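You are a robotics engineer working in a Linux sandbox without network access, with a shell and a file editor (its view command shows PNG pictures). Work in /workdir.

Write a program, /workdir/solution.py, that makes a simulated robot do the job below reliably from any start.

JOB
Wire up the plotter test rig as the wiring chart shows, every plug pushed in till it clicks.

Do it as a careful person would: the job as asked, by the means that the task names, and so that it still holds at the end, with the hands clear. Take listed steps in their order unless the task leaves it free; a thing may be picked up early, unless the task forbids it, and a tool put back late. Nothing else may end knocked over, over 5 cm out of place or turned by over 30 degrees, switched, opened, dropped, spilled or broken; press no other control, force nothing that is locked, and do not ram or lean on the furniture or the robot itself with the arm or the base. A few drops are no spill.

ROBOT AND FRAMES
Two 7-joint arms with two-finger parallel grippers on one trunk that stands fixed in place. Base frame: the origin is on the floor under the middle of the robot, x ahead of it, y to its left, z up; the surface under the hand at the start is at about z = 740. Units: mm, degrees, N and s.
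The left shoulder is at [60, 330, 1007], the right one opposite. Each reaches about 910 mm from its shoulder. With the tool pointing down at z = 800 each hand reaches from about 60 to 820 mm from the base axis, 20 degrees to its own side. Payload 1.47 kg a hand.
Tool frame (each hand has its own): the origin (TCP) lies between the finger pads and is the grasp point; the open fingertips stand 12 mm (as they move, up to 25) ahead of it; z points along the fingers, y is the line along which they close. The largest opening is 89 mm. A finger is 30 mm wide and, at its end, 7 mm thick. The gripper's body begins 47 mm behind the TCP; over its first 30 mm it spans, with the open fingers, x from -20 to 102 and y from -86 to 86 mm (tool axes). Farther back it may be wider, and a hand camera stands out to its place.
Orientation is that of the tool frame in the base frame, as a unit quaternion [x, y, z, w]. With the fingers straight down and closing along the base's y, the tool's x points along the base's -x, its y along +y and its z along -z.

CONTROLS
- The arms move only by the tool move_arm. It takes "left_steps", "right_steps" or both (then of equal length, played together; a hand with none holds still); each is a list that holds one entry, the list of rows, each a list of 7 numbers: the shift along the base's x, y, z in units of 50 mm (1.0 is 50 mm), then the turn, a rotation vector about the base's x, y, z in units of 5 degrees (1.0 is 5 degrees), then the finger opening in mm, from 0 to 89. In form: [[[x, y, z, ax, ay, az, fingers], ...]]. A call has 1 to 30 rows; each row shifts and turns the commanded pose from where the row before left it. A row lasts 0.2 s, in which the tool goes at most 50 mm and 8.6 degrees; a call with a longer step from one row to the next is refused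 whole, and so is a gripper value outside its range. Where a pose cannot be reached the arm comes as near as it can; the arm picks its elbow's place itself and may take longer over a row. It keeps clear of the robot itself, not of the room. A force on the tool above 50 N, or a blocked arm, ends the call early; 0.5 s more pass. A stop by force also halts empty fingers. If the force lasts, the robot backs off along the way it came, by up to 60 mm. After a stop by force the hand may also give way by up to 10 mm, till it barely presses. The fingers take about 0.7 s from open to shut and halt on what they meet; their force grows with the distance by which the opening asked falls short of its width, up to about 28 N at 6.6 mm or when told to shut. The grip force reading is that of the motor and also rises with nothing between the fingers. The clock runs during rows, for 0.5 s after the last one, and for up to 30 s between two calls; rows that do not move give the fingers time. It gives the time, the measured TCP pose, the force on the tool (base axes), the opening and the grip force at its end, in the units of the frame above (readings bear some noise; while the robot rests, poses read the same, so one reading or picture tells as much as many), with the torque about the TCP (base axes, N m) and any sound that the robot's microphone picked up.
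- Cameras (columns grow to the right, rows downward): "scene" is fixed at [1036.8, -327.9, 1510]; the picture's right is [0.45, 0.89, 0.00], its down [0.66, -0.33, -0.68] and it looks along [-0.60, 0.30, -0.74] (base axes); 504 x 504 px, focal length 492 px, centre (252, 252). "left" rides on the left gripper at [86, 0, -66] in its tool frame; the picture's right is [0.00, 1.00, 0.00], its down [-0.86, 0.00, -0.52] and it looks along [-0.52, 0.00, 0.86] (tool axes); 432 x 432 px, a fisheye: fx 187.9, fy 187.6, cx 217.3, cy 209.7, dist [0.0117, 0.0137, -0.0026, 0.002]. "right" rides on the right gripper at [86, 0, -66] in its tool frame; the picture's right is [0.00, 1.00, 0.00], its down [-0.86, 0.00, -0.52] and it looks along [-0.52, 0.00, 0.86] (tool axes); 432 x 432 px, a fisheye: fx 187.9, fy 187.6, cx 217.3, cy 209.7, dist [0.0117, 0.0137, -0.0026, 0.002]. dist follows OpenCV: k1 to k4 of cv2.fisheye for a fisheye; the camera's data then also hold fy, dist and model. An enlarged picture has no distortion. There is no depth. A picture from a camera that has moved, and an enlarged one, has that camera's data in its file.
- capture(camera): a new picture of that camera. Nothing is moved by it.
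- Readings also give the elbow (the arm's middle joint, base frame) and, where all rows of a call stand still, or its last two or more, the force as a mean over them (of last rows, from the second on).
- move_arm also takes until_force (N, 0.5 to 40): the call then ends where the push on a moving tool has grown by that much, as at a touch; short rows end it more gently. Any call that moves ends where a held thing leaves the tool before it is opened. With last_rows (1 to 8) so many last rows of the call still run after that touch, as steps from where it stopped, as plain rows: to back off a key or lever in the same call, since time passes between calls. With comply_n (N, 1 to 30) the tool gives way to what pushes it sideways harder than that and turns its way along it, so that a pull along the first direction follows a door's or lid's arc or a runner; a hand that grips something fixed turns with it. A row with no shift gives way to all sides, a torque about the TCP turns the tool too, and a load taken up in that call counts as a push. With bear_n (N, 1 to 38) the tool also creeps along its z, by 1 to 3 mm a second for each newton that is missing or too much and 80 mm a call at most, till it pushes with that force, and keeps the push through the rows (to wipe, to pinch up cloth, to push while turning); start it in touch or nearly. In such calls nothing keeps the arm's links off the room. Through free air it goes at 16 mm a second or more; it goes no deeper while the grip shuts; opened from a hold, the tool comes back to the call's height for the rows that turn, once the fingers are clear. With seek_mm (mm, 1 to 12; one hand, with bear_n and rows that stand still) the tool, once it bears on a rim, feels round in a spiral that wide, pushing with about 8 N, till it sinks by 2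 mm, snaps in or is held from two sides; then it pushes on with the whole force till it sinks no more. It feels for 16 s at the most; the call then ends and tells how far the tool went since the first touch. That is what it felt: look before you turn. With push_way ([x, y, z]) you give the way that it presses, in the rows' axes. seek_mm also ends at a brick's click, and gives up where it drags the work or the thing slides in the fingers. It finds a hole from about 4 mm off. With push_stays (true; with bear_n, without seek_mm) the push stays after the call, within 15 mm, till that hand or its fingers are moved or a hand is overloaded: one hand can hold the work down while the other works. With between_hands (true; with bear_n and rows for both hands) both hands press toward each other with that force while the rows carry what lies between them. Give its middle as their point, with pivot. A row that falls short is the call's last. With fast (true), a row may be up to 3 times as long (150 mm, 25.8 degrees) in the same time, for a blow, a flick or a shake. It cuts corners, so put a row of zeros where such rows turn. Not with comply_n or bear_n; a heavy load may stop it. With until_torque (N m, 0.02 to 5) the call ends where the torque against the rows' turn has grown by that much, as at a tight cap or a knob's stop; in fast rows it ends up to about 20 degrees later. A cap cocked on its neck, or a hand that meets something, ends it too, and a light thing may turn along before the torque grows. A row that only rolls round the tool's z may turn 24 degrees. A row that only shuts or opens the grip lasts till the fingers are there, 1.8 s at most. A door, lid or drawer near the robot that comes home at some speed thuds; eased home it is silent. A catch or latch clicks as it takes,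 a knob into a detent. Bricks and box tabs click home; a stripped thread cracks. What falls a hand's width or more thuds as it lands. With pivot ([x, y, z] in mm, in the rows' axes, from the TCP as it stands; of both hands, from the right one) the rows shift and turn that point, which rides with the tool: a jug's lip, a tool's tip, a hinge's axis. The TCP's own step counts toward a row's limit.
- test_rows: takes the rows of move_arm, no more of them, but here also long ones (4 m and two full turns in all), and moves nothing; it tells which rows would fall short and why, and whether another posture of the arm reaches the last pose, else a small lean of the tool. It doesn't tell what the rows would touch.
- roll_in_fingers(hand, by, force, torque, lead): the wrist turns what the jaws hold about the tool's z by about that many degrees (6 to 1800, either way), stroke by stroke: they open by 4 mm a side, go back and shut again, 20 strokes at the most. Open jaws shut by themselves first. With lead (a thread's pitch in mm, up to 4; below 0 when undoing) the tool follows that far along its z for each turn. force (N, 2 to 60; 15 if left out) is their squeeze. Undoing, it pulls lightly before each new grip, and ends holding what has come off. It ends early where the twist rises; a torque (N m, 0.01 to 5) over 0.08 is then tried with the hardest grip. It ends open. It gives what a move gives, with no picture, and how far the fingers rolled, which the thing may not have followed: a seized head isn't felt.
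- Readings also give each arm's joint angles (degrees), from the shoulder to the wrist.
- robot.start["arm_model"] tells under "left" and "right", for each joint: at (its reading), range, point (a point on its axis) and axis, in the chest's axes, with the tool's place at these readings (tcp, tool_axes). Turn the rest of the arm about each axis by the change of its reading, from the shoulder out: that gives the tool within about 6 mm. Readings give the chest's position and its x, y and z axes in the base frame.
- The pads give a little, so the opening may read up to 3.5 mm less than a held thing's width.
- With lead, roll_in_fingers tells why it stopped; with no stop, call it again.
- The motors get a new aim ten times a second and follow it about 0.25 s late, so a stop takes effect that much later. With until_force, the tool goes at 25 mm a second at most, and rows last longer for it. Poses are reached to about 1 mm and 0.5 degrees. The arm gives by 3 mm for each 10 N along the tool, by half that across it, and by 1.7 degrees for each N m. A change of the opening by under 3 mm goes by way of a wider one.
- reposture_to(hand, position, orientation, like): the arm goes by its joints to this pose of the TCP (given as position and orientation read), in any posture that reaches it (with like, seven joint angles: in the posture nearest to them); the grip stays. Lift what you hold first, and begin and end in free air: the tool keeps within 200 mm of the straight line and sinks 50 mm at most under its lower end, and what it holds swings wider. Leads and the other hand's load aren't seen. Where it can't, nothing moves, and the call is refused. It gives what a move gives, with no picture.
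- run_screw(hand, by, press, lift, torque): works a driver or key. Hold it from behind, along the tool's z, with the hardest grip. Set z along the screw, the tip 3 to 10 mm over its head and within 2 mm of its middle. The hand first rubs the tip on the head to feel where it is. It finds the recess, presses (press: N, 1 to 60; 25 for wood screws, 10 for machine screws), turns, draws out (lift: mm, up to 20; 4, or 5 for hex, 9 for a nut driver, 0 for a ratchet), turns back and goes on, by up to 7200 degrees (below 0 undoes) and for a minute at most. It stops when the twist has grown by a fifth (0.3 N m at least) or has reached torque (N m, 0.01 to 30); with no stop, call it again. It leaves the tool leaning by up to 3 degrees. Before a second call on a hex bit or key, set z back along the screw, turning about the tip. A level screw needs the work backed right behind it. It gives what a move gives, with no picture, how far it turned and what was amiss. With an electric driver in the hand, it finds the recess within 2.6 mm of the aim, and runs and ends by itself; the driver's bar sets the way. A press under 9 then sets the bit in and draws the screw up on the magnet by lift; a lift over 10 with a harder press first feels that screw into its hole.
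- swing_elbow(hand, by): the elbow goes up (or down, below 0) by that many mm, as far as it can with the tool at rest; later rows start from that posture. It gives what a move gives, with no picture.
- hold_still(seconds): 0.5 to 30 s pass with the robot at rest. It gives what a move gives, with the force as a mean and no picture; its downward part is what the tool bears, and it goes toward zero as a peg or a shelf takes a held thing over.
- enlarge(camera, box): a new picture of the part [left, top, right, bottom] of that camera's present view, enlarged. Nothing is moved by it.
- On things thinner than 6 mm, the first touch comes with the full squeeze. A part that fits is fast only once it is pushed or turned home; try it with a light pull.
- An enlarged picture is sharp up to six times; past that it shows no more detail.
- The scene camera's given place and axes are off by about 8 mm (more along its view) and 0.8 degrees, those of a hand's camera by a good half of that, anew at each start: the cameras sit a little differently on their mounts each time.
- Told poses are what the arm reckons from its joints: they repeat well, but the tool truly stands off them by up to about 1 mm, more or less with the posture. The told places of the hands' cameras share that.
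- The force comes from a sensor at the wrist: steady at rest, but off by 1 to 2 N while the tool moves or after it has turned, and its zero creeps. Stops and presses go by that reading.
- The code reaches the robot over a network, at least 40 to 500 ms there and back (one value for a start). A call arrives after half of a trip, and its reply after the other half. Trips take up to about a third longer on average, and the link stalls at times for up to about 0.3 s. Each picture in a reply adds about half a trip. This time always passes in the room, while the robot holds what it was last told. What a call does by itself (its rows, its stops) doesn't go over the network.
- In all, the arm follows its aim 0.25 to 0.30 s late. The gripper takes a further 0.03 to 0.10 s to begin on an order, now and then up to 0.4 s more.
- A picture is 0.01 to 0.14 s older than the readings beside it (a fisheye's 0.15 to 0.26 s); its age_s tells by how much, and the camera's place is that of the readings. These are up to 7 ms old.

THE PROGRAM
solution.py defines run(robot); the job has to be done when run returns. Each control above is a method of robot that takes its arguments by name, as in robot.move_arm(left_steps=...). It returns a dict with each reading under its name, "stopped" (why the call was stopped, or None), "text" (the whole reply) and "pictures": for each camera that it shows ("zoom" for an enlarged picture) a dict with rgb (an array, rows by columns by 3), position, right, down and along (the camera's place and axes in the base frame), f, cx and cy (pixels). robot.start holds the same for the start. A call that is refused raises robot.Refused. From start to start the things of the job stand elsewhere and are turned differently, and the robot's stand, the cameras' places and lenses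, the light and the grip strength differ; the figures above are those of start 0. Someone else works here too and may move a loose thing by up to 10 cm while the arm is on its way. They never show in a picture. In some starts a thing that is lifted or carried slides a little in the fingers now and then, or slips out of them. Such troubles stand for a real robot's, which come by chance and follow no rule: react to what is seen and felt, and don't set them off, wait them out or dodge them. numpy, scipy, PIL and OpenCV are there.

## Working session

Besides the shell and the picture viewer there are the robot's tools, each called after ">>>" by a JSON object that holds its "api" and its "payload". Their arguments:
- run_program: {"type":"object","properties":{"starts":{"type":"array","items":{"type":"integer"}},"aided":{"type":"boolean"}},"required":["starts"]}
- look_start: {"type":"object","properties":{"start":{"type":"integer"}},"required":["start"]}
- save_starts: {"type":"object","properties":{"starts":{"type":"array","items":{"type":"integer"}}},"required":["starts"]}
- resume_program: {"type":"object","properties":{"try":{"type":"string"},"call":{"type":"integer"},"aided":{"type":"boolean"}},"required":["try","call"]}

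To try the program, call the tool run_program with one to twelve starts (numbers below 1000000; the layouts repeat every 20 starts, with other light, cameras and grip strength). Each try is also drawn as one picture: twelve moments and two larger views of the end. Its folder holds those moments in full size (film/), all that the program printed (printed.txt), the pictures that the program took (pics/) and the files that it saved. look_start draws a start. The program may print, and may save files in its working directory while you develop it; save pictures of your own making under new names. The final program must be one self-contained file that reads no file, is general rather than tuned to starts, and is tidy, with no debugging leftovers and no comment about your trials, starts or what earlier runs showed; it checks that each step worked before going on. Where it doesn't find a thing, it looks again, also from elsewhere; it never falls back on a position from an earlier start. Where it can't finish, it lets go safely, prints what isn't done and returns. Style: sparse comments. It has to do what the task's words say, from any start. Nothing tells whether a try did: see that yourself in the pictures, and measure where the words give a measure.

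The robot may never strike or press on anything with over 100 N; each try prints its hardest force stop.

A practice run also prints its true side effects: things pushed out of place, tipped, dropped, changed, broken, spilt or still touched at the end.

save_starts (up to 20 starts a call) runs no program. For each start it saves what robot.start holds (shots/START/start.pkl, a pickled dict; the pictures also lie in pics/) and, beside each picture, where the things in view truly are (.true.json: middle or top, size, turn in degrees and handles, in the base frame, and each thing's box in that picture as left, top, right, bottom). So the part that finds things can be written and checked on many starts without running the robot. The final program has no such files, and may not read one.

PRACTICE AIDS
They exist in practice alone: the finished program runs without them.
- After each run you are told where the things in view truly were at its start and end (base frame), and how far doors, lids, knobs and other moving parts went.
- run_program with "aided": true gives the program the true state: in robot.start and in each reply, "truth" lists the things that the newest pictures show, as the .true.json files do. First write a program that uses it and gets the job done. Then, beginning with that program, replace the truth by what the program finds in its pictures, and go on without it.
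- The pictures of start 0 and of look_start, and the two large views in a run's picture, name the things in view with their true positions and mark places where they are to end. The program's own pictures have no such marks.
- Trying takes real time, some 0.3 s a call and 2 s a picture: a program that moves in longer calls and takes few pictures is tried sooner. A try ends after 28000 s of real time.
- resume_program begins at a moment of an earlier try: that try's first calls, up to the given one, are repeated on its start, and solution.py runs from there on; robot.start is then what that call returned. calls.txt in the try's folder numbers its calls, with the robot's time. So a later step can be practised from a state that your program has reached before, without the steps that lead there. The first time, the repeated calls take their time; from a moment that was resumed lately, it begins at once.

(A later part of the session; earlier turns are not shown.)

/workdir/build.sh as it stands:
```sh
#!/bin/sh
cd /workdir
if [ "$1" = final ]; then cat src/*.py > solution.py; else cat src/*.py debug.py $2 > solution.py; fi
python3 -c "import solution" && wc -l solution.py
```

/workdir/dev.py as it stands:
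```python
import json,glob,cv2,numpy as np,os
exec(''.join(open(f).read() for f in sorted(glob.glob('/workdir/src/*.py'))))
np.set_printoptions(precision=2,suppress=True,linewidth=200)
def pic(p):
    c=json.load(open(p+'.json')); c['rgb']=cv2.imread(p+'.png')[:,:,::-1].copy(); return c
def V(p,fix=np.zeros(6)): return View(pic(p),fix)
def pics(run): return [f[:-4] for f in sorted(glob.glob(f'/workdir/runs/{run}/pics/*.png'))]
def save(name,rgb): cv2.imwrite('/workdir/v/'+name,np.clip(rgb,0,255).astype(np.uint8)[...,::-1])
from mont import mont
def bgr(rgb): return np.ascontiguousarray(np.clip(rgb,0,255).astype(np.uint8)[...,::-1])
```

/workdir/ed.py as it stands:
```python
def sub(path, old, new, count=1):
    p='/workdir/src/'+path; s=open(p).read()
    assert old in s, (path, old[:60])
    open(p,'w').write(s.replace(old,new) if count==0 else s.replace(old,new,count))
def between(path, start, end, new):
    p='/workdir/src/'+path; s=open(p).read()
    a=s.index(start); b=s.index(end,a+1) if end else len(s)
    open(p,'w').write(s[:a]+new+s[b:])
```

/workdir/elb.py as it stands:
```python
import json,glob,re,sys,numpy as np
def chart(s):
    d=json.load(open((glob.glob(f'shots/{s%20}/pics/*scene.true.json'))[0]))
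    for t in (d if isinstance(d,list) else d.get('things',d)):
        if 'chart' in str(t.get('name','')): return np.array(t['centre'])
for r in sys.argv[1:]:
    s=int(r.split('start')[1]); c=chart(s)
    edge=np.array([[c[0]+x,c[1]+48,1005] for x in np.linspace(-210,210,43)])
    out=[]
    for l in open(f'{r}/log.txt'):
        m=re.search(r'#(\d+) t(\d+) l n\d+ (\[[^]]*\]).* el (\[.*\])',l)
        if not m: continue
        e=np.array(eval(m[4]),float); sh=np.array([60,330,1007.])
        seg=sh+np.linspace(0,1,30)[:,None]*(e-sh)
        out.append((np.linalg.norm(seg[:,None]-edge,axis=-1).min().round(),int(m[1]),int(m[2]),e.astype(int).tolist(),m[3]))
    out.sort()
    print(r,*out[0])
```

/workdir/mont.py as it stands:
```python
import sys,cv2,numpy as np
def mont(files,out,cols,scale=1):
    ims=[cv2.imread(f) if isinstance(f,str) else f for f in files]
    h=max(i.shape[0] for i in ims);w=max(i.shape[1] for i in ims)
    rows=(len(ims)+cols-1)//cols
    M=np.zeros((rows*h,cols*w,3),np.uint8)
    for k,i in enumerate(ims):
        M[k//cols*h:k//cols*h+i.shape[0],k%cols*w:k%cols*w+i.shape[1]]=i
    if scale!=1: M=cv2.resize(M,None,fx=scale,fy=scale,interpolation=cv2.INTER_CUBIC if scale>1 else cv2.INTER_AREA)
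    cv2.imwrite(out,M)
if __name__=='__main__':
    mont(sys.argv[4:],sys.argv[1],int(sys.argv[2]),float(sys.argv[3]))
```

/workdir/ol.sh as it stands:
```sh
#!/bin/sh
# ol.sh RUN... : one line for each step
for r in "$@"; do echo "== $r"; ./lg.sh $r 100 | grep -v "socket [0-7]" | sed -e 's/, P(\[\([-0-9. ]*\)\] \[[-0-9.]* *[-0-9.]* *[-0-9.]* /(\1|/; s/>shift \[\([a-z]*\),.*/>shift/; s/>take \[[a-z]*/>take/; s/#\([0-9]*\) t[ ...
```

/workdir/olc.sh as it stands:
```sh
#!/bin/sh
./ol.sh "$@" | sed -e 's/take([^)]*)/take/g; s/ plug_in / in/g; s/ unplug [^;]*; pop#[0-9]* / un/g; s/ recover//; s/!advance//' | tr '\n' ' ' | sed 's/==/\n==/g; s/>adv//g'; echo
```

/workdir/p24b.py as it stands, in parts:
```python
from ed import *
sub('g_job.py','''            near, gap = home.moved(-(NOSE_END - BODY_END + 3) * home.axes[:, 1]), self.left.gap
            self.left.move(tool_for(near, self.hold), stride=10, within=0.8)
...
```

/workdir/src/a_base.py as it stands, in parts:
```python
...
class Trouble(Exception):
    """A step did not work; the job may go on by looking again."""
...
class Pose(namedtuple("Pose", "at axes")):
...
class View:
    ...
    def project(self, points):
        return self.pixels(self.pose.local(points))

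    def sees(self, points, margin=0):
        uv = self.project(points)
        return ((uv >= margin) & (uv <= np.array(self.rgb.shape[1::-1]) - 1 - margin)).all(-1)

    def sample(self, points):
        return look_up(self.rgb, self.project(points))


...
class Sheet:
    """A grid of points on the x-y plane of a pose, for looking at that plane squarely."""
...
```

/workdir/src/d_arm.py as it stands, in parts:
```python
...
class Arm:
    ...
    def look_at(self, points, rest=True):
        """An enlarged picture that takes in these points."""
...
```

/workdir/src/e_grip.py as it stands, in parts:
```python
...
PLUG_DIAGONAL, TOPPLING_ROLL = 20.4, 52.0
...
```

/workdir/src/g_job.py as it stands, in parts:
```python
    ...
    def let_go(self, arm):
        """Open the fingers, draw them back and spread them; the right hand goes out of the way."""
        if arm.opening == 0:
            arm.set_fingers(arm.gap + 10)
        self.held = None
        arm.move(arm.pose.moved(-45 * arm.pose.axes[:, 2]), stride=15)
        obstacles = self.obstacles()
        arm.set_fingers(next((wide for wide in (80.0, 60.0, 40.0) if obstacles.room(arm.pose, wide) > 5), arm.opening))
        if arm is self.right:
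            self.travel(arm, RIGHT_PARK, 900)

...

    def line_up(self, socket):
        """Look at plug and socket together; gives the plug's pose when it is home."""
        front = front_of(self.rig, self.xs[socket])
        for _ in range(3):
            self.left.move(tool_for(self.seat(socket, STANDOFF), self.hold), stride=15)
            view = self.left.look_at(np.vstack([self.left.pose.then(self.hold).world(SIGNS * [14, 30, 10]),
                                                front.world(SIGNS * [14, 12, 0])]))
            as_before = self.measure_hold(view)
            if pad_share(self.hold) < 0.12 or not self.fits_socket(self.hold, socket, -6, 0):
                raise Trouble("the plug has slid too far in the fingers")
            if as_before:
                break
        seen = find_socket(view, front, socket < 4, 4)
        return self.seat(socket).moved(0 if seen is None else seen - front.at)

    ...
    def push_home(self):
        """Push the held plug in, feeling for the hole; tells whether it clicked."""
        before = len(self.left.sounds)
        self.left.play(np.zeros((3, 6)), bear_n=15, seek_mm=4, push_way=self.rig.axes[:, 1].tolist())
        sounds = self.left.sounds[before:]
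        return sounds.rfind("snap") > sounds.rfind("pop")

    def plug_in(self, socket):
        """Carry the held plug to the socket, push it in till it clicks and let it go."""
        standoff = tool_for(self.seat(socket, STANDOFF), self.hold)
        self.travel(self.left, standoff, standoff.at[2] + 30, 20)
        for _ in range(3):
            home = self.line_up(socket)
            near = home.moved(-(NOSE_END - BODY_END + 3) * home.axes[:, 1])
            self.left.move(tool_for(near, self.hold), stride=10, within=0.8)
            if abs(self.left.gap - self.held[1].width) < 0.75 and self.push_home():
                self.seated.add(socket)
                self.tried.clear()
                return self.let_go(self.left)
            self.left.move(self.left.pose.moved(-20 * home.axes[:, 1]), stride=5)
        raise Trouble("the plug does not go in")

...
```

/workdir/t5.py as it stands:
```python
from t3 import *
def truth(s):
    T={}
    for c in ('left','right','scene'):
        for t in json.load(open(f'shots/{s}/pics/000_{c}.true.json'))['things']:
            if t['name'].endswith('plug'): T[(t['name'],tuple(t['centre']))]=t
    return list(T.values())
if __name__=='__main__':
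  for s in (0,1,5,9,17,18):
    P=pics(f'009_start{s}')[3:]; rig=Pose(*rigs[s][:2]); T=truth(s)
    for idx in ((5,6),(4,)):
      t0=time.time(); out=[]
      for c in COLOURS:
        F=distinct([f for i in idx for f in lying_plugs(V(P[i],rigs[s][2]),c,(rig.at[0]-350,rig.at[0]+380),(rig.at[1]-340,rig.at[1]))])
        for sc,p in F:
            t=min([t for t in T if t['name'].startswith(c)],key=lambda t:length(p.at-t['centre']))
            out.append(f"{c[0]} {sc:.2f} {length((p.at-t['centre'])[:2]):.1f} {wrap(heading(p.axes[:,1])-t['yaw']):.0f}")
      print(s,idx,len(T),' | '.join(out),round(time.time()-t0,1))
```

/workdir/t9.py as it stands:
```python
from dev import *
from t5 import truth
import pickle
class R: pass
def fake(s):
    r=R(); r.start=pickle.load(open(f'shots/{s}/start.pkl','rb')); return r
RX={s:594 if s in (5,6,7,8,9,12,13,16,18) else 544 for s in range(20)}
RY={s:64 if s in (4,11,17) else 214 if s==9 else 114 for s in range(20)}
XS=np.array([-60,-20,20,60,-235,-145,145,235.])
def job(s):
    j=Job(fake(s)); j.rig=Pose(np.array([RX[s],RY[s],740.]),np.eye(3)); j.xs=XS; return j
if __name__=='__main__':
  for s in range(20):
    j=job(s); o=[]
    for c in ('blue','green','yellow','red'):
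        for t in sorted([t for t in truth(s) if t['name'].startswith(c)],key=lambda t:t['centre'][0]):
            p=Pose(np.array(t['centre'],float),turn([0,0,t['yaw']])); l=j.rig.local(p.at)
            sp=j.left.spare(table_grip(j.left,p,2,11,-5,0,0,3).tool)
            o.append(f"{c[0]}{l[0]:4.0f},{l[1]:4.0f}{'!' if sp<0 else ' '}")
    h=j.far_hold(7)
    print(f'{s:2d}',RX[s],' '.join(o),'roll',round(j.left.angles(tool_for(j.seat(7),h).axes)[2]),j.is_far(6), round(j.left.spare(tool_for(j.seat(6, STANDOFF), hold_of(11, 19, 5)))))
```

View /workdir/v/a.png

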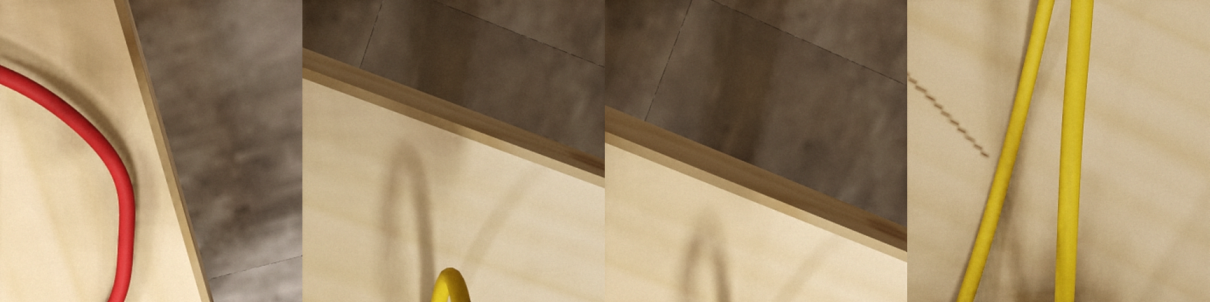

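```bash
cd /workdir; cat > p27.py <<'E'
from ed import *
sub('g_job.py','''    def line_up(self, socket):''','''    def check_gap(self):
        """A plug that rolls between the fingers changes their gap."""
        gap, width = self.left.gap, self.held[1].width
        if gap < width - 0.5 if width == PLUG_DIAGONAL else gap > width + 0.8:
            raise Trouble("the plug has rolled in the fingers")

    def line_up(self, socket):''')
sub('g_job.py','''stride=15)
            view = self.left.look_at(np.vstack(''','''stride=15)
            self.check_gap()
            view = self.left.look_at(np.vstack(''')
sub('g_job.py','''            if abs(self.left.gap - self.held[1].width) < 0.75 and self.push_home():
''','''            self.check_gap()
            if self.push_home():
''')
E
python3 p27.py; grep -n -B3 -A12 "def lay_down" src/g_job.py | head -5; sed -n '/>lay_down/,/>advance/p' runs/026_start61/log.txt | cut -c1-140 | head -24; ./build.sh; python3 -c "import solution"
```

```text
197-        arm.move(arm.pose.moved(2 * UP))
198-        self.let_go(arm)
199-
200:    def lay_down(self):
201-        """Set what is held down in a clear place."""
    >lay_down []
      #123 swing_elbow ([775.1, 60.2, 791.4], [322.9, 210.1, 1078.0], None, 15.9)
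      #124 t200 l n9 [655.2, -36.7, 803.5] F [-0.1, 0.1, 0.0] g 15.9     el [269, 178, 1154]
      >set_down [P([655.3 -37.4 757.6] [-112.7  108.9   -8.9])]
        #125 t202 l n3 [655.6, -37.5, 777.0] F [0.0, -0.3, 0.1] g 15.9     el [275, 174, 1141]
        #126 t204 l n6 [655.6, -37.5, 770.4] F [0.1, 0.5, 0.5] g 15.9 ['until_force'] stopped in row 4 (left hand): the force on the tool ch
        #127 t205 l n1 [654.4, -38.0, 772.5] F [0.0, 0.3, -0.3] g 15.9     el [276, 173, 1139]
        >let_go [left]
          #129 t208 l n3 [638.3, -47.0, 812.8] F [-0.4, 0.3, -0.4] g 25.9     el [260, 176, 1165]
    >let_go [left]
      #131 t211 l n3 [622.5, -56.9, 854.2] F [0.1, 0.3, -0.2] g 79.9     el [246, 180, 1184]
  >advance [blue]
    >lay_down []
      #195 t301 l n9 [655.0, -39.9, 805.6] F [0.0, 0.1, 0.1] g 18.9     el [290, 206, 1149]
      >set_down [P([655.8 -40.5 759.8] [-115.9  113.3   -9. ])]
        #196 t303 l n3 [656.1, -41.4, 779.7] F [0.0, -0.2, 0.2] g 18.9     el [295, 201, 1137]
        #197 t305 l n6 [655.9, -41.5, 769.7] F [0.1, -0.2, 0.7] g 18.9 ['until_force'] stopped in row 4 (left hand): the force on the tool c
        #198 t306 l n1 [656.0, -41.5, 771.7] F [-0.3, 0.1, -0.2] g 18.9     el [296, 200, 1134]
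        >let_go [left]
          #200 t309 l n3 [643.4, -47.3, 814.2] F [-0.3, -0.1, -0.1] g 28.4     el [283, 204, 1158]
    >let_go [left]
      #202 t312 l n3 [629.7, -53.0, 856.4] F [-0.4, 0.1, -0.3] g 79.9     el [270, 208, 1179]
  >advance [blue]
1542 solution.py
```

>>> {"api": "run_program", "payload": {"starts": [62,63,65,66,67,72,73,76,78,79]}}

```text
start 62: the program ran to its end; ended at 527 s after 420 calls; force stops 0; side effects: none; picture: runs/027_start62/film.png
truly, at the start (base frame, mm): yellow lead middle [548.0, -58.0, 743.0]; yellow plug middle [576.0, 69.0, 746.0], turned -26.0 degrees; yellow plug middle [634.0, 38.0, 746.0], turned -26.0 degrees; blue lead middle [357.0, -50.0, 743.0]; blue plug middle [334.0, 77.0, 746.0], turned -4.0 degrees; blue plug middle [399.0, 72.0, 746.0], turned -4.0 degrees; red lead middle [708.0, -98.0, 743.0]; red plug middle [693.0, 31.0, 746.0], turned -8.0 degrees; red plug middle [759.0, 21.0, 746.0], turned -8.0 degrees; green lead middle [507.0, -61.0, 745.0]; green plug middle [458.0, 52.0, 746.0], turned 9.0 degrees; green plug middle [514.0, 72.0, 747.0], turned 9.0 degrees; wiring chart middle [506.0, 298.0, 873.0], turned 0.0 degrees
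truly, at the end (base frame, mm): yellow lead middle [447.0, -22.0, 759.0]; yellow plug middle [400.0, 101.0, 778.0], turned 0.0 degrees; yellow plug middle [485.0, 101.0, 778.0], turned -1.0 degrees; blue lead middle [651.0, -9.0, 757.0]; blue plug middle [525.0, 101.0, 778.0], turned 1.0 degrees; blue plug middle [779.0, 101.0, 778.0], turned -2.0 degrees; red lead middle [438.0, -9.0, 758.0]; red plug middle [310.0, 101.0, 778.0], turned 1.0 degrees; red plug middle [565.0, 101.0, 778.0], turned -1.0 degrees; green lead middle [636.0, -21.0, 760.0]; green plug middle [605.0, 101.0, 778.0], turned 0.0 degrees; green plug middle [690.0, 101.0, 778.0], turned -1.0 degrees; wiring chart middle [506.0, 298.0, 873.0], turned 0.0 degrees
seated [0, 1, 2, 3, 4, 5, 6, 7] t 527

start 63: the program ran to its end; ended at 622 s after 440 calls; force stops 0; side effects: none; picture: runs/027_start63/film.png
truly, at the start (base frame, mm): yellow lead middle [567.0, -76.0, 743.0]; yellow plug middle [547.0, 52.0, 746.0], turned -6.0 degrees; yellow plug middle [613.0, 45.0, 746.0], turned -6.0 degrees; blue lead middle [353.0, -108.0, 743.0]; blue plug middle [334.0, 20.0, 746.0], turned -6.0 degrees; blue plug middle [399.0, 13.0, 746.0], turned -6.0 degrees; red lead middle [730.0, -55.0, 743.0]; red plug middle [679.0, 64.0, 746.0], turned 9.0 degrees; red plug middle [744.0, 74.0, 746.0], turned 9.0 degrees; green lead middle [456.0, -48.0, 743.0]; green plug middle [404.0, 76.0, 746.0], turned -3.0 degrees; green plug middle [470.0, 72.0, 746.0], turned -3.0 degrees; wiring chart middle [527.0, 290.0, 873.0], turned -1.0 degrees
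truly, at the end (base frame, mm): yellow lead middle [448.0, -22.0, 759.0]; yellow plug middle [400.0, 101.0, 779.0], turned 0.0 degrees; yellow plug middle [485.0, 101.0, 778.0], turned 0.0 degrees; blue lead middle [651.0, -9.0, 757.0]; blue plug middle [525.0, 101.0, 778.0], turned 1.0 degrees; blue plug middle [780.0, 101.0, 778.0], turned -2.0 degrees; red lead middle [438.0, -9.0, 759.0]; red plug middle [310.0, 101.0, 779.0], turned 1.0 degrees; red plug middle [565.0, 101.0, 778.0], turned -1.0 degrees; green lead middle [668.0, -19.0, 759.0]; green plug middle [605.0, 101.0, 779.0], turned 0.0 degrees; green plug middle [690.0, 101.0, 778.0], turned 0.0 degrees; wiring chart middle [527.0, 290.0, 873.0], turned -1.0 degrees
truly, parts that move: hand granulator crank turns from 0 (shut) to 360 (open) degrees: 0 at the start, 0 to 0 on the way, 0 at the end
seated [0, 1, 2, 3, 4, 5, 6, 7] t 621

start 65: the program ran to its end; ended at 579 s after 421 calls; force stops 0; side effects: none; picture: runs/027_start65/film.png
truly, at the start (base frame, mm): yellow lead middle [690.0, -86.0, 743.0]; yellow plug middle [665.0, 41.0, 746.0], turned -4.0 degrees; yellow plug middle [730.0, 37.0, 746.0], turned -4.0 degrees; blue lead middle [291.0, -48.0, 742.0]; blue plug middle [314.0, 80.0, 746.0], turned -25.0 degrees; blue plug middle [374.0, 52.0, 746.0], turned -25.0 degrees; red lead middle [832.0, -87.0, 743.0]; red plug middle [812.0, 41.0, 746.0], turned -6.0 degrees; red plug middle [877.0, 35.0, 746.0], turned -6.0 degrees; green lead middle [465.0, -109.0, 743.0]; green plug middle [485.0, 19.0, 746.0], turned -24.0 degrees; green plug middle [546.0, -7.0, 746.0], turned -24.0 degrees; wiring chart middle [636.0, 289.0, 873.0], turned 1.0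 degrees
truly, at the end (base frame, mm): yellow lead middle [497.0, -22.0, 759.0]; yellow plug middle [450.0, 101.0, 779.0], turned 0.0 degrees; yellow plug middle [535.0, 101.0, 778.0], turned 0.0 degrees; blue lead middle [700.0, -9.0, 757.0]; blue plug middle [575.0, 101.0, 778.0], turned 1.0 degrees; blue plug middle [829.0, 101.0, 778.0], turned -2.0 degrees; red lead middle [488.0, -9.0, 759.0]; red plug middle [360.0, 101.0, 779.0], turned 1.0 degrees; red plug middle [615.0, 101.0, 778.0], turned -1.0 degrees; green lead middle [695.0, -22.0, 758.0]; green plug middle [655.0, 101.0, 778.0], turned 0.0 degrees; green plug middle [740.0, 101.0, 778.0], turned -1.0 degrees; wiring chart middle [636.0, 289.0, 873.0], turned 1.0 degrees
seated [0, 1, 2, 3, 4, 5, 6, 7] t 579

start 66: the program ran to its end; ended at 715 s after 458 calls; force stops 0; side effects: none; picture: runs/027_start66/film.png
truly, at the start (base frame, mm): yellow lead middle [609.0, -113.0, 743.0]; yellow plug middle [605.0, 17.0, 746.0], turned -5.0 degrees; yellow plug middle [661.0, 2.0, 746.0], turned -9.0 degrees; blue lead middle [332.0, -105.0, 744.0]; blue plug middle [351.0, 25.0, 746.0], turned -19.0 degrees; blue plug middle [409.0, -5.0, 746.0], turned -22.0 degrees; red lead middle [723.0, -138.0, 743.0]; red plug middle [757.0, -15.0, 746.0], turned -25.0 degrees; red plug middle [814.0, -44.0, 746.0], turned -34.0 degrees; green lead middle [432.0, -98.0, 744.0]; green plug middle [459.0, 19.0, 746.0], turned -31.0 degrees; green plug middle [523.0, 6.0, 746.0], turned -26.0 degrees; wiring chart middle [559.0, 288.0, 873.0], turned 1.0 degrees
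truly, at the end (base frame, mm): yellow lead middle [497.0, -22.0, 759.0]; yellow plug middle [450.0, 101.0, 779.0], turned 0.0 degrees; yellow plug middle [535.0, 101.0, 779.0], turned -1.0 degrees; blue lead middle [704.0, -9.0, 757.0]; blue plug middle [575.0, 101.0, 779.0], turned 1.0 degrees; blue plug middle [829.0, 101.0, 778.0], turned -3.0 degrees; red lead middle [487.0, -9.0, 758.0]; red plug middle [360.0, 101.0, 779.0], turned 1.0 degrees; red plug middle [615.0, 101.0, 778.0], turned -1.0 degrees; green lead middle [694.0, -22.0, 759.0]; green plug middle [655.0, 101.0, 779.0], turned 0.0 degrees; green plug middle [739.0, 101.0, 778.0], turned -2.0 degrees; wiring chart middle [559.0, 288.0, 873.0], turned 1.0 degrees
seated [0, 1, 2, 3, 4, 5, 6, 7] t 715

start 67: the program ran to its end; ended at 533 s after 395 calls; force stops 0; side effects: none; picture: runs/027_start67/film.png
truly, at the start (base frame, mm): yellow lead middle [724.0, -92.0, 743.0]; yellow plug middle [643.0, 9.0, 746.0], turned 24.0 degrees; yellow plug middle [704.0, 36.0, 746.0], turned 24.0 degrees; blue lead middle [427.0, -97.0, 743.0]; blue plug middle [357.0, 12.0, 746.0], turned 18.0 degrees; blue plug middle [420.0, 32.0, 746.0], turned 18.0 degrees; red lead middle [826.0, -36.0, 743.0]; red plug middle [794.0, 89.0, 746.0], turned -1.0 degrees; red plug middle [860.0, 89.0, 746.0], turned -1.0 degrees; green lead middle [535.0, -149.0, 743.0]; green plug middle [507.0, -23.0, 746.0], turned -2.0 degrees; green plug middle [573.0, -25.0, 746.0], turned -2.0 degrees; wiring chart middle [611.0, 296.0, 873.0], turned 0.0 degrees
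truly, at the end (base frame, mm): yellow lead middle [501.0, -22.0, 761.0]; yellow plug middle [450.0, 101.0, 778.0], turned 0.0 degrees; yellow plug middle [535.0, 101.0, 778.0], turned 0.0 degrees; blue lead middle [701.0, -9.0, 758.0]; blue plug middle [575.0, 101.0, 779.0], turned 1.0 degrees; blue plug middle [830.0, 101.0, 778.0], turned -2.0 degrees; red lead middle [490.0, 15.0, 767.0]; red plug middle [614.0, 101.0, 778.0], turned -2.0 degrees; red plug middle [360.0, 101.0, 779.0], turned 1.0 degrees; green lead middle [697.0, -22.0, 759.0]; green plug middle [655.0, 101.0, 779.0], turned 0.0 degrees; green plug middle [740.0, 101.0, 778.0], turned -1.0 degrees; wiring chart middle [611.0, 296.0, 873.0], turned 0.0 degrees
seated [0, 1, 2, 3, 4, 5, 6, 7] t 533

start 72: the program ran to its end; ended at 580 s after 427 calls; force stops 0; side effects: none; picture: runs/027_start72/film.png
truly, at the start (base frame, mm): yellow lead middle [730.0, -47.0, 743.0]; yellow plug middle [672.0, 56.0, 746.0], turned 30.0 degrees; yellow plug middle [729.0, 89.0, 746.0], turned 30.0 degrees; blue lead middle [386.0, -67.0, 743.0]; blue plug middle [380.0, 62.0, 746.0], turned -12.0 degrees; blue plug middle [445.0, 49.0, 746.0], turned -12.0 degrees; red lead middle [809.0, -136.0, 743.0]; red plug middle [784.0, -9.0, 746.0], turned -3.0 degrees; red plug middle [850.0, -13.0, 746.0], turned -3.0 degrees; green lead middle [538.0, -125.0, 743.0]; green plug middle [510.0, 1.0, 746.0], turned -2.0 degrees; green plug middle [576.0, -1.0, 746.0], turned -2.0 degrees; wiring chart middle [566.0, 287.0, 873.0], turned 0.0 degrees
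truly, at the end (base frame, mm): yellow lead middle [469.0, -19.0, 759.0]; yellow plug middle [450.0, 101.0, 778.0], turned 0.0 degrees; yellow plug middle [535.0, 101.0, 778.0], turned 0.0 degrees; blue lead middle [700.0, -9.0, 757.0]; blue plug middle [575.0, 101.0, 778.0], turned 1.0 degrees; blue plug middle [829.0, 101.0, 778.0], turned -2.0 degrees; red lead middle [489.0, -9.0, 758.0]; red plug middle [360.0, 101.0, 778.0], turned 0.0 degrees; red plug middle [615.0, 101.0, 778.0], turned -1.0 degrees; green lead middle [697.0, -22.0, 759.0]; green plug middle [655.0, 101.0, 779.0], turned 0.0 degrees; green plug middle [740.0, 101.0, 778.0], turned -1.0 degrees; wiring chart middle [566.0, 287.0, 873.0], turned 0.0 degrees
seated [0, 1, 2, 3, 4, 5, 6, 7] t 580

start 73: the program ran to its end; ended at 564 s after 423 calls; force stops 0; side effects: none; picture: runs/027_start73/film.png
truly, at the start (base frame, mm): yellow lead middle [672.0, -90.0, 743.0]; yellow plug middle [626.0, 31.0, 746.0], turned 6.0 degrees; yellow plug middle [692.0, 38.0, 746.0], turned 6.0 degrees; blue lead middle [421.0, -82.0, 743.0]; blue plug middle [391.0, 43.0, 746.0], turned -1.0 degrees; blue plug middle [457.0, 42.0, 746.0], turned -1.0 degrees; red lead middle [846.0, -99.0, 743.0]; red plug middle [794.0, 19.0, 746.0], turned 9.0 degrees; red plug middle [859.0, 30.0, 746.0], turned 9.0 degrees; green lead middle [555.0, -129.0, 743.0]; green plug middle [486.0, -19.0, 746.0], turned 17.0 degrees; green plug middle [549.0, 0.0, 746.0], turned 17.0 degrees; wiring chart middle [595.0, 292.0, 873.0], turned 0.0 degrees
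truly, at the end (base frame, mm): yellow lead middle [499.0, -22.0, 760.0]; yellow plug middle [450.0, 101.0, 779.0], turned 0.0 degrees; yellow plug middle [535.0, 101.0, 778.0], turned 0.0 degrees; blue lead middle [703.0, -9.0, 757.0]; blue plug middle [575.0, 101.0, 778.0], turned 1.0 degrees; blue plug middle [830.0, 101.0, 778.0], turned 0.0 degrees; red lead middle [487.0, -10.0, 760.0]; red plug middle [360.0, 101.0, 778.0], turned 1.0 degrees; red plug middle [614.0, 101.0, 778.0], turned -2.0 degrees; green lead middle [695.0, -22.0, 758.0]; green plug middle [655.0, 101.0, 778.0], turned -1.0 degrees; green plug middle [739.0, 101.0, 778.0], turned -1.0 degrees; wiring chart middle [595.0, 292.0, 873.0], turned 0.0 degrees
seated [0, 1, 2, 3, 4, 5, 6, 7] t 564

start 76: the program ran to its end; ended at 585 s after 453 calls; force stops 0; side effects: none; picture: runs/027_start76/film.png
truly, at the start (base frame, mm): yellow lead middle [658.0, -76.0, 743.0]; yellow plug middle [644.0, 53.0, 746.0], turned -9.0 degrees; yellow plug middle [709.0, 43.0, 746.0], turned -9.0 degrees; blue lead middle [351.0, -79.0, 743.0]; blue plug middle [341.0, 50.0, 746.0], turned -10.0 degrees; blue plug middle [406.0, 39.0, 746.0], turned -10.0 degrees; red lead middle [832.0, -143.0, 743.0]; red plug middle [783.0, -23.0, 746.0], turned 8.0 degrees; red plug middle [848.0, -15.0, 746.0], turned 8.0 degrees; green lead middle [561.0, -139.0, 743.0]; green plug middle [513.0, -19.0, 746.0], turned 7.0 degrees; green plug middle [578.0, -11.0, 746.0], turned 7.0 degrees; wiring chart middle [604.0, 291.0, 873.0], turned -1.0 degrees
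truly, at the end (base frame, mm): yellow lead middle [497.0, -22.0, 759.0]; yellow plug middle [450.0, 101.0, 778.0], turned 0.0 degrees; yellow plug middle [535.0, 101.0, 778.0], turned 0.0 degrees; blue lead middle [700.0, -9.0, 757.0]; blue plug middle [575.0, 101.0, 778.0], turned 1.0 degrees; blue plug middle [829.0, 100.0, 778.0], turned -1.0 degrees; red lead middle [486.0, -9.0, 758.0]; red plug middle [360.0, 102.0, 778.0], turned 0.0 degrees; red plug middle [615.0, 101.0, 778.0], turned -1.0 degrees; green lead middle [696.0, -22.0, 758.0]; green plug middle [655.0, 101.0, 778.0], turned 0.0 degrees; green plug middle [740.0, 101.0, 778.0], turned -1.0 degrees; wiring chart middle [604.0, 291.0, 873.0], turned -1.0 degrees
seated [0, 1, 2, 3, 4, 5, 6, 7] t 585

start 78: the program ran to its end; ended at 626 s after 469 calls; force stops 0; side effects: none; picture: runs/027_start78/film.png
truly, at the start (base frame, mm): yellow lead middle [733.0, -60.0, 743.0]; yellow plug middle [648.0, 38.0, 746.0], turned 25.0 degrees; yellow plug middle [707.0, 66.0, 746.0], turned 26.0 degrees; blue lead middle [466.0, -127.0, 744.0]; blue plug middle [377.0, -33.0, 746.0], turned 30.0 degrees; blue plug middle [435.0, -1.0, 746.0], turned 28.0 degrees; red lead middle [734.0, -139.0, 745.0]; red plug middle [777.0, -16.0, 747.0], turned -36.0 degrees; red plug middle [832.0, -55.0, 747.0], turned -34.0 degrees; green lead middle [560.0, -131.0, 743.0]; green plug middle [528.0, -8.0, 746.0], turned 0.0 degrees; green plug middle [594.0, -3.0, 746.0], turned -1.0 degrees; wiring chart middle [585.0, 286.0, 873.0], turned 0.0 degrees
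truly, at the end (base frame, mm): yellow lead middle [497.0, -22.0, 759.0]; yellow plug middle [450.0, 101.0, 778.0], turned -1.0 degrees; yellow plug middle [535.0, 101.0, 778.0], turned 0.0 degrees; blue lead middle [703.0, -9.0, 758.0]; blue plug middle [575.0, 101.0, 778.0], turned 1.0 degrees; blue plug middle [830.0, 101.0, 778.0], turned 0.0 degrees; red lead middle [488.0, -9.0, 759.0]; red plug middle [360.0, 101.0, 778.0], turned 1.0 degrees; red plug middle [615.0, 101.0, 778.0], turned -1.0 degrees; green lead middle [699.0, -22.0, 759.0]; green plug middle [655.0, 101.0, 778.0], turned 0.0 degrees; green plug middle [740.0, 101.0, 778.0], turned -2.0 degrees; wiring chart middle [585.0, 286.0, 873.0], turned 0.0 degrees
seated [0, 1, 2, 3, 4, 5, 6, 7] t 626

start 79: the program ran to its end; ended at 435 s after 396 calls; force stops 0; side effects: none; picture: runs/027_start79/film.png
truly, at the start (base frame, mm): yellow lead middle [689.0, -64.0, 743.0]; yellow plug middle [622.0, 36.0, 746.0], turned 32.0 degrees; yellow plug middle [678.0, 71.0, 746.0], turned 32.0 degrees; blue lead middle [348.0, -90.0, 743.0]; blue plug middle [282.0, 22.0, 746.0], turned 16.0 degrees; blue plug middle [345.0, 40.0, 746.0], turned 16.0 degrees; red lead middle [774.0, -155.0, 743.0]; red plug middle [746.0, -28.0, 746.0], turned -2.0 degrees; red plug middle [812.0, -31.0, 746.0], turned -2.0 degrees; green lead middle [476.0, -133.0, 743.0]; green plug middle [452.0, -5.0, 746.0], turned -4.0 degrees; green plug middle [518.0, -10.0, 746.0], turned -4.0 degrees; wiring chart middle [545.0, 292.0, 873.0], turned 0.0 degrees
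truly, at the end (base frame, mm): yellow lead middle [422.0, -19.0, 760.0]; yellow plug middle [400.0, 101.0, 779.0], turned 0.0 degrees; yellow plug middle [485.0, 101.0, 779.0], turned 0.0 degrees; blue lead middle [652.0, -9.0, 758.0]; blue plug middle [525.0, 101.0, 779.0], turned 1.0 degrees; blue plug middle [779.0, 101.0, 778.0], turned -3.0 degrees; red lead middle [438.0, -9.0, 759.0]; red plug middle [310.0, 101.0, 778.0], turned 1.0 degrees; red plug middle [565.0, 101.0, 778.0], turned -1.0 degrees; green lead middle [649.0, -22.0, 759.0]; green plug middle [605.0, 101.0, 778.0], turned 0.0 degrees; green plug middle [690.0, 101.0, 778.0], turned 0.0 degrees; wiring chart middle [545.0, 292.0, 873.0], turned 0.0 degrees
truly, parts that move: hand granulator crank turns from 0 (shut) to 360 (open) degrees: 0 at the start, 0 to 0 on the way, 0 at the end
seated [0, 1, 2, 3, 4, 5, 6, 7] t 435
```

```bash
cd /workdir; ./olc.sh $(ls runs | grep ^027) | sed 's/ take / /g; s/\[\(.\)[a-z]*\]/\1/g' | cut -c1-260; S=2 A=2 python3 ov.py 027_start67; python3 elb.py runs/02[67]_start* | tr '\n' ' ' | cut -c1-900
```

```text
== 027_start62  ance b in1 un in7  b in1  g fetch  g in6  g in3  r fetch  r in2  r in4  y fetch  y in0  y in5 check_sockets;  
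== 027_start63  ance b fetch  b in1 un in7  b in1  g fetch  g in6  g in3  r fetch  r in2  r in4  y fetch  y in0  y in5 check_sockets;  
== 027_start65  ance b in1 un in7  b in1  g fetch  g in3 un in6  g in3  r fetch  r in2  r in4  y fetch  y in0  y in5 check_sockets;  
== 027_start66  ance b fetch  b in1 un in7  b shift b lay_down  b in1  g in3 un in6  g in3  r fetch  r in2  r in4  y fetch  y in0  y in5 check_sockets;  
== 027_start67  ance b in1 un in7  b in1  g in3 un in6  g in3  r fetch  r in2  r in4  y fetch  y in0  y in5 check_sockets;  
== 027_start72  ance b in1 un in7  b in1  g in3 un in6  g in3  r fetch  r fetch  r in2  r in4  y fetch  y in0  y in5 check_sockets;  
== 027_start73  ance b in1 un in7  b in1  g fetch  g in3 un in6  g in3  r fetch  r in2  r in4  y fetch  y in0  y in5 check_sockets;  
== 027_start76  ance b in1 un in7  b in1  g fetch  g in3 un in6  g in3  r fetch  r fetch  r in2  r in4  y fetch  y in0  y in5 check_sockets;  
== 027_start78  ance b fetch  b in1 un in7  b in1  g fetch  g in3 un in6  g in3  r fetch  r in2  r in4  y fetch  y in0  y in5 check_sockets;  
== 027_start79  ance b in1 un in7  b in1  g in6  g in3  r fetch  r in2  r in4  y fetch  y in0  y in5 check_sockets;  
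runs/026_start60 153.0 141 193 [314, 250, 1141] [770.1, 88.7, 790.9] runs/026_start61 91.0 182 283 [334, 240, 1080] [774.9, 75.9, 790.7] runs/026_start64 124.0 104 151 [307, 197, 1107] [771.1, 8.5, 790.8] runs/026_start68 175.0 105 145 [320, 202, 1075] [820.9, 57.4, 790.3] runs/026_start69 160.0 358 492 [337, 336, 1116] [697.4, -23.6, 783.4] runs/026_start70 147.0 106 161 [320, 247, 1126] [772.0, 57.2, 789.7] runs/026_start71 128.0 77 83 [304, 191, 1105] [772.4, 8.6, 790.1] runs/026_start74 146.0 104 133 [316, 246, 1133] [771.0, 76.8, 791.1] runs/026_start75 108.0 164 213 [322, 239, 1115] [690.1, 57.2, 801.3] runs/026_start77 113.0 106 134 [314, 210, 1105] [770.5, 8.6, 788.7] runs/027_start62 115.0 167 214 [327, 248, 1110] [689.5, 56.6, 798.5] runs/027_start63 138.0 200 284 [316, 228, 1120] [688.6, 56.7, 800.0] runs/027_start65 179.0 78 97 [323, 209, 1077] [822.4, 77.5, 787.7] runs/027_s
```

View /workdir/v/a.png

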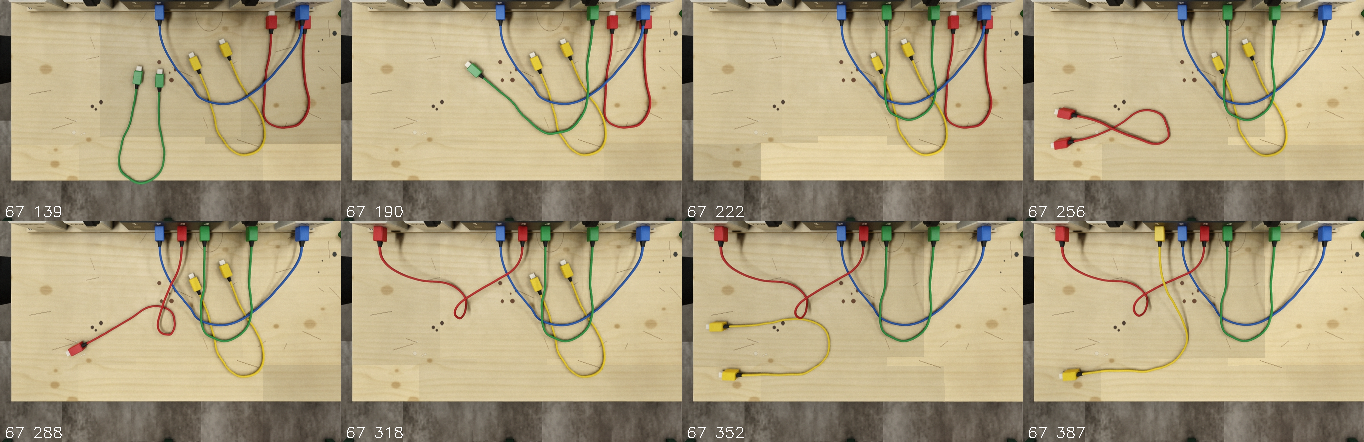

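View /workdir/runs/027_start67/film.png

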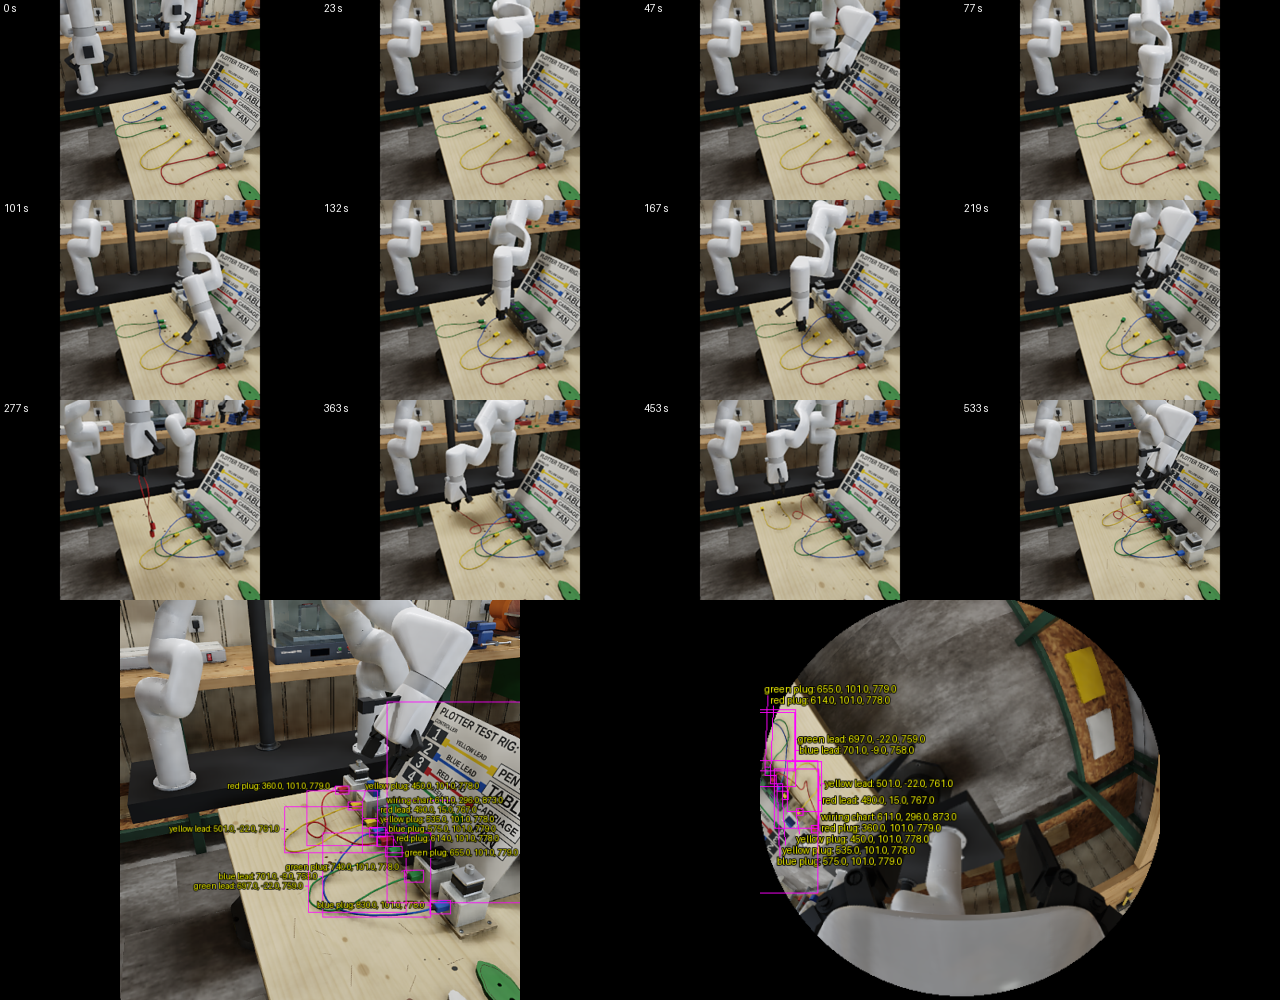

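>>> {"api": "save_starts", "payload": {"starts": [100,101,102,103,104,105,106,107,108,109,110,111,112,113,114,115,116,117,118,119]}}

```text
shots/100: start.pkl, pics/000_scene.true.json, pics/000_right.true.json, pics/000_left.true.json
shots/101: start.pkl, pics/000_scene.true.json, pics/000_right.true.json, pics/000_left.true.json
shots/102: start.pkl, pics/000_scene.true.json, pics/000_right.true.json, pics/000_left.true.json
shots/103: start.pkl, pics/000_scene.true.json, pics/000_right.true.json, pics/000_left.true.json
shots/104: start.pkl, pics/000_scene.true.json, pics/000_right.true.json, pics/000_left.true.json
shots/105: start.pkl, pics/000_scene.true.json, pics/000_right.true.json, pics/000_left.true.json
shots/106: start.pkl, pics/000_scene.true.json, pics/000_right.true.json, pics/000_left.true.json
shots/107: start.pkl, pics/000_scene.true.json, pics/000_right.true.json, pics/000_left.true.json
shots/108: start.pkl, pics/000_scene.true.json, pics/000_right.true.json, pics/000_left.true.json
shots/109: start.pkl, pics/000_scene.true.json, pics/000_right.true.json, pics/000_left.true.json
shots/110: start.pkl, pics/000_scene.true.json, pics/000_right.true.json, pics/000_left.true.json
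shots/111: start.pkl, pics/000_scene.true.json, pics/000_right.true.json, pics/000_left.true.json
shots/112: start.pkl, pics/000_scene.true.json, pics/000_right.true.json, pics/000_left.true.json
shots/113: start.pkl, pics/000_scene.true.json, pics/000_right.true.json, pics/000_left.true.json
shots/114: start.pkl, pics/000_scene.true.json, pics/000_right.true.json, pics/000_left.true.json
shots/115: start.pkl, pics/000_scene.true.json, pics/000_right.true.json, pics/000_left.true.json
shots/116: start.pkl, pics/000_scene.true.json, pics/000_right.true.json, pics/000_left.true.json
shots/117: start.pkl, pics/000_scene.true.json, pics/000_right.true.json, pics/000_left.true.json
shots/118: start.pkl, pics/000_scene.true.json, pics/000_right.true.json, pics/000_left.true.json
shots/119: start.pkl, pics/000_scene.true.json, pics/000_right.true.json, pics/000_left.true.json
```

>>> {"api": "save_starts", "payload": {"starts": [120,121,122,123,124,125,126,127,128,129,130,131,132,133,134,135,136,137,138,139]}}

```text
shots/120: start.pkl, pics/000_scene.true.json, pics/000_right.true.json, pics/000_left.true.json
shots/121: start.pkl, pics/000_scene.true.json, pics/000_right.true.json, pics/000_left.true.json
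shots/122: start.pkl, pics/000_scene.true.json, pics/000_right.true.json, pics/000_left.true.json
shots/123: start.pkl, pics/000_scene.true.json, pics/000_right.true.json, pics/000_left.true.json
shots/124: start.pkl, pics/000_scene.true.json, pics/000_right.true.json, pics/000_left.true.json
shots/125: start.pkl, pics/000_scene.true.json, pics/000_right.true.json, pics/000_left.true.json
shots/126: start.pkl, pics/000_scene.true.json, pics/000_right.true.json, pics/000_left.true.json
shots/127: start.pkl, pics/000_scene.true.json, pics/000_right.true.json, pics/000_left.true.json
shots/128: start.pkl, pics/000_scene.true.json, pics/000_right.true.json, pics/000_left.true.json
shots/129: start.pkl, pics/000_scene.true.json, pics/000_right.true.json, pics/000_left.true.json
shots/130: start.pkl, pics/000_scene.true.json, pics/000_right.true.json, pics/000_left.true.json
shots/131: start.pkl, pics/000_scene.true.json, pics/000_right.true.json, pics/000_left.true.json
shots/132: start.pkl, pics/000_scene.true.json, pics/000_right.true.json, pics/000_left.true.json
shots/133: start.pkl, pics/000_scene.true.json, pics/000_right.true.json, pics/000_left.true.json
shots/134: start.pkl, pics/000_scene.true.json, pics/000_right.true.json, pics/000_left.true.json
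shots/135: start.pkl, pics/000_scene.true.json, pics/000_right.true.json, pics/000_left.true.json
shots/136: start.pkl, pics/000_scene.true.json, pics/000_right.true.json, pics/000_left.true.json
shots/137: start.pkl, pics/000_scene.true.json, pics/000_right.true.json, pics/000_left.true.json
shots/138: start.pkl, pics/000_scene.true.json, pics/000_right.true.json, pics/000_left.true.json
shots/139: start.pkl, pics/000_scene.true.json, pics/000_right.true.json, pics/000_left.true.json
```

```bash
cd /workdir; cat > t20.py <<'E'
from dev import *
from t9 import RX,RY
def stats(p,l):
    v=V(p); rig=Pose(np.array([RX[l],RY[l],740.]),np.eye(3))
    sh=Sheet(rig,(-280,200),(-320,-60),3); ok=v.sees(sh.points,20); rgb=v.sample(sh.points)[ok]
    m=np.median(rgb,0); g=v.rgb[...,1]
    hp=g-cv2.GaussianBlur(g,(0,0),1.0); uv=v.project(sh.points)[ok].astype(int)
    return [m[1],m[0]/m[1],m[2]/m[1],np.median(np.abs(hp[uv[:,1],uv[:,0]]))/m[1]*100,(rgb.max(-1)>250).mean()]
old={int(d.split('start')[1]):stats(d+'/pics/000_left',int(d.split('start')[1])%20) for d in sorted(glob.glob('runs/01[89]*')+glob.glob('runs/02[2367]*'))}
new={s:stats(f'shots/{s}/pics/000_left',s%20) for s in range(100,140)}
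O=np.array(list(old.values())); N=np.array(list(new.values())); K=np.array(list(new)); KO=np.array(list(old))
for i,n in enumerate('green r/g b/g noise clipped'.split()):
    o=np.argsort(N[:,i]); print(n,'run:',O[:,i].min().round(2),O[:,i].max().round(2),'new low',[(int(K[k]),round(float(N[k,i]),2)) for k in o[:3]],'high',[(int(K[k]),round(float(N[k,i]),2)) for k in o[-3:]])
E
python3 t20.py
```

```text
green run: 129.0 244.07 new low [(117, 155.88), (121, 158.23), (105, 169.65)] high [(135, 211.19), (110, 222.33), (128, 225.54)]
r/g run: 1.02 1.2 new low [(114, 0.99), (110, 1.02), (133, 1.02)] high [(103, 1.13), (122, 1.13), (129, 1.14)]
b/g run: 0.73 0.85 new low [(137, 0.73), (104, 0.75), (126, 0.75)] high [(109, 0.84), (118, 0.85), (102, 0.85)]
noise run: 0.43 1.05 new low [(110, 0.43), (122, 0.43), (109, 0.47)] high [(118, 0.93), (136, 1.04), (104, 1.07)]
clipped run: 0.0 0.78 new low [(100, 0.0), (101, 0.0), (103, 0.0)] high [(110, 0.0), (116, 0.0), (128, 0.02)]
```

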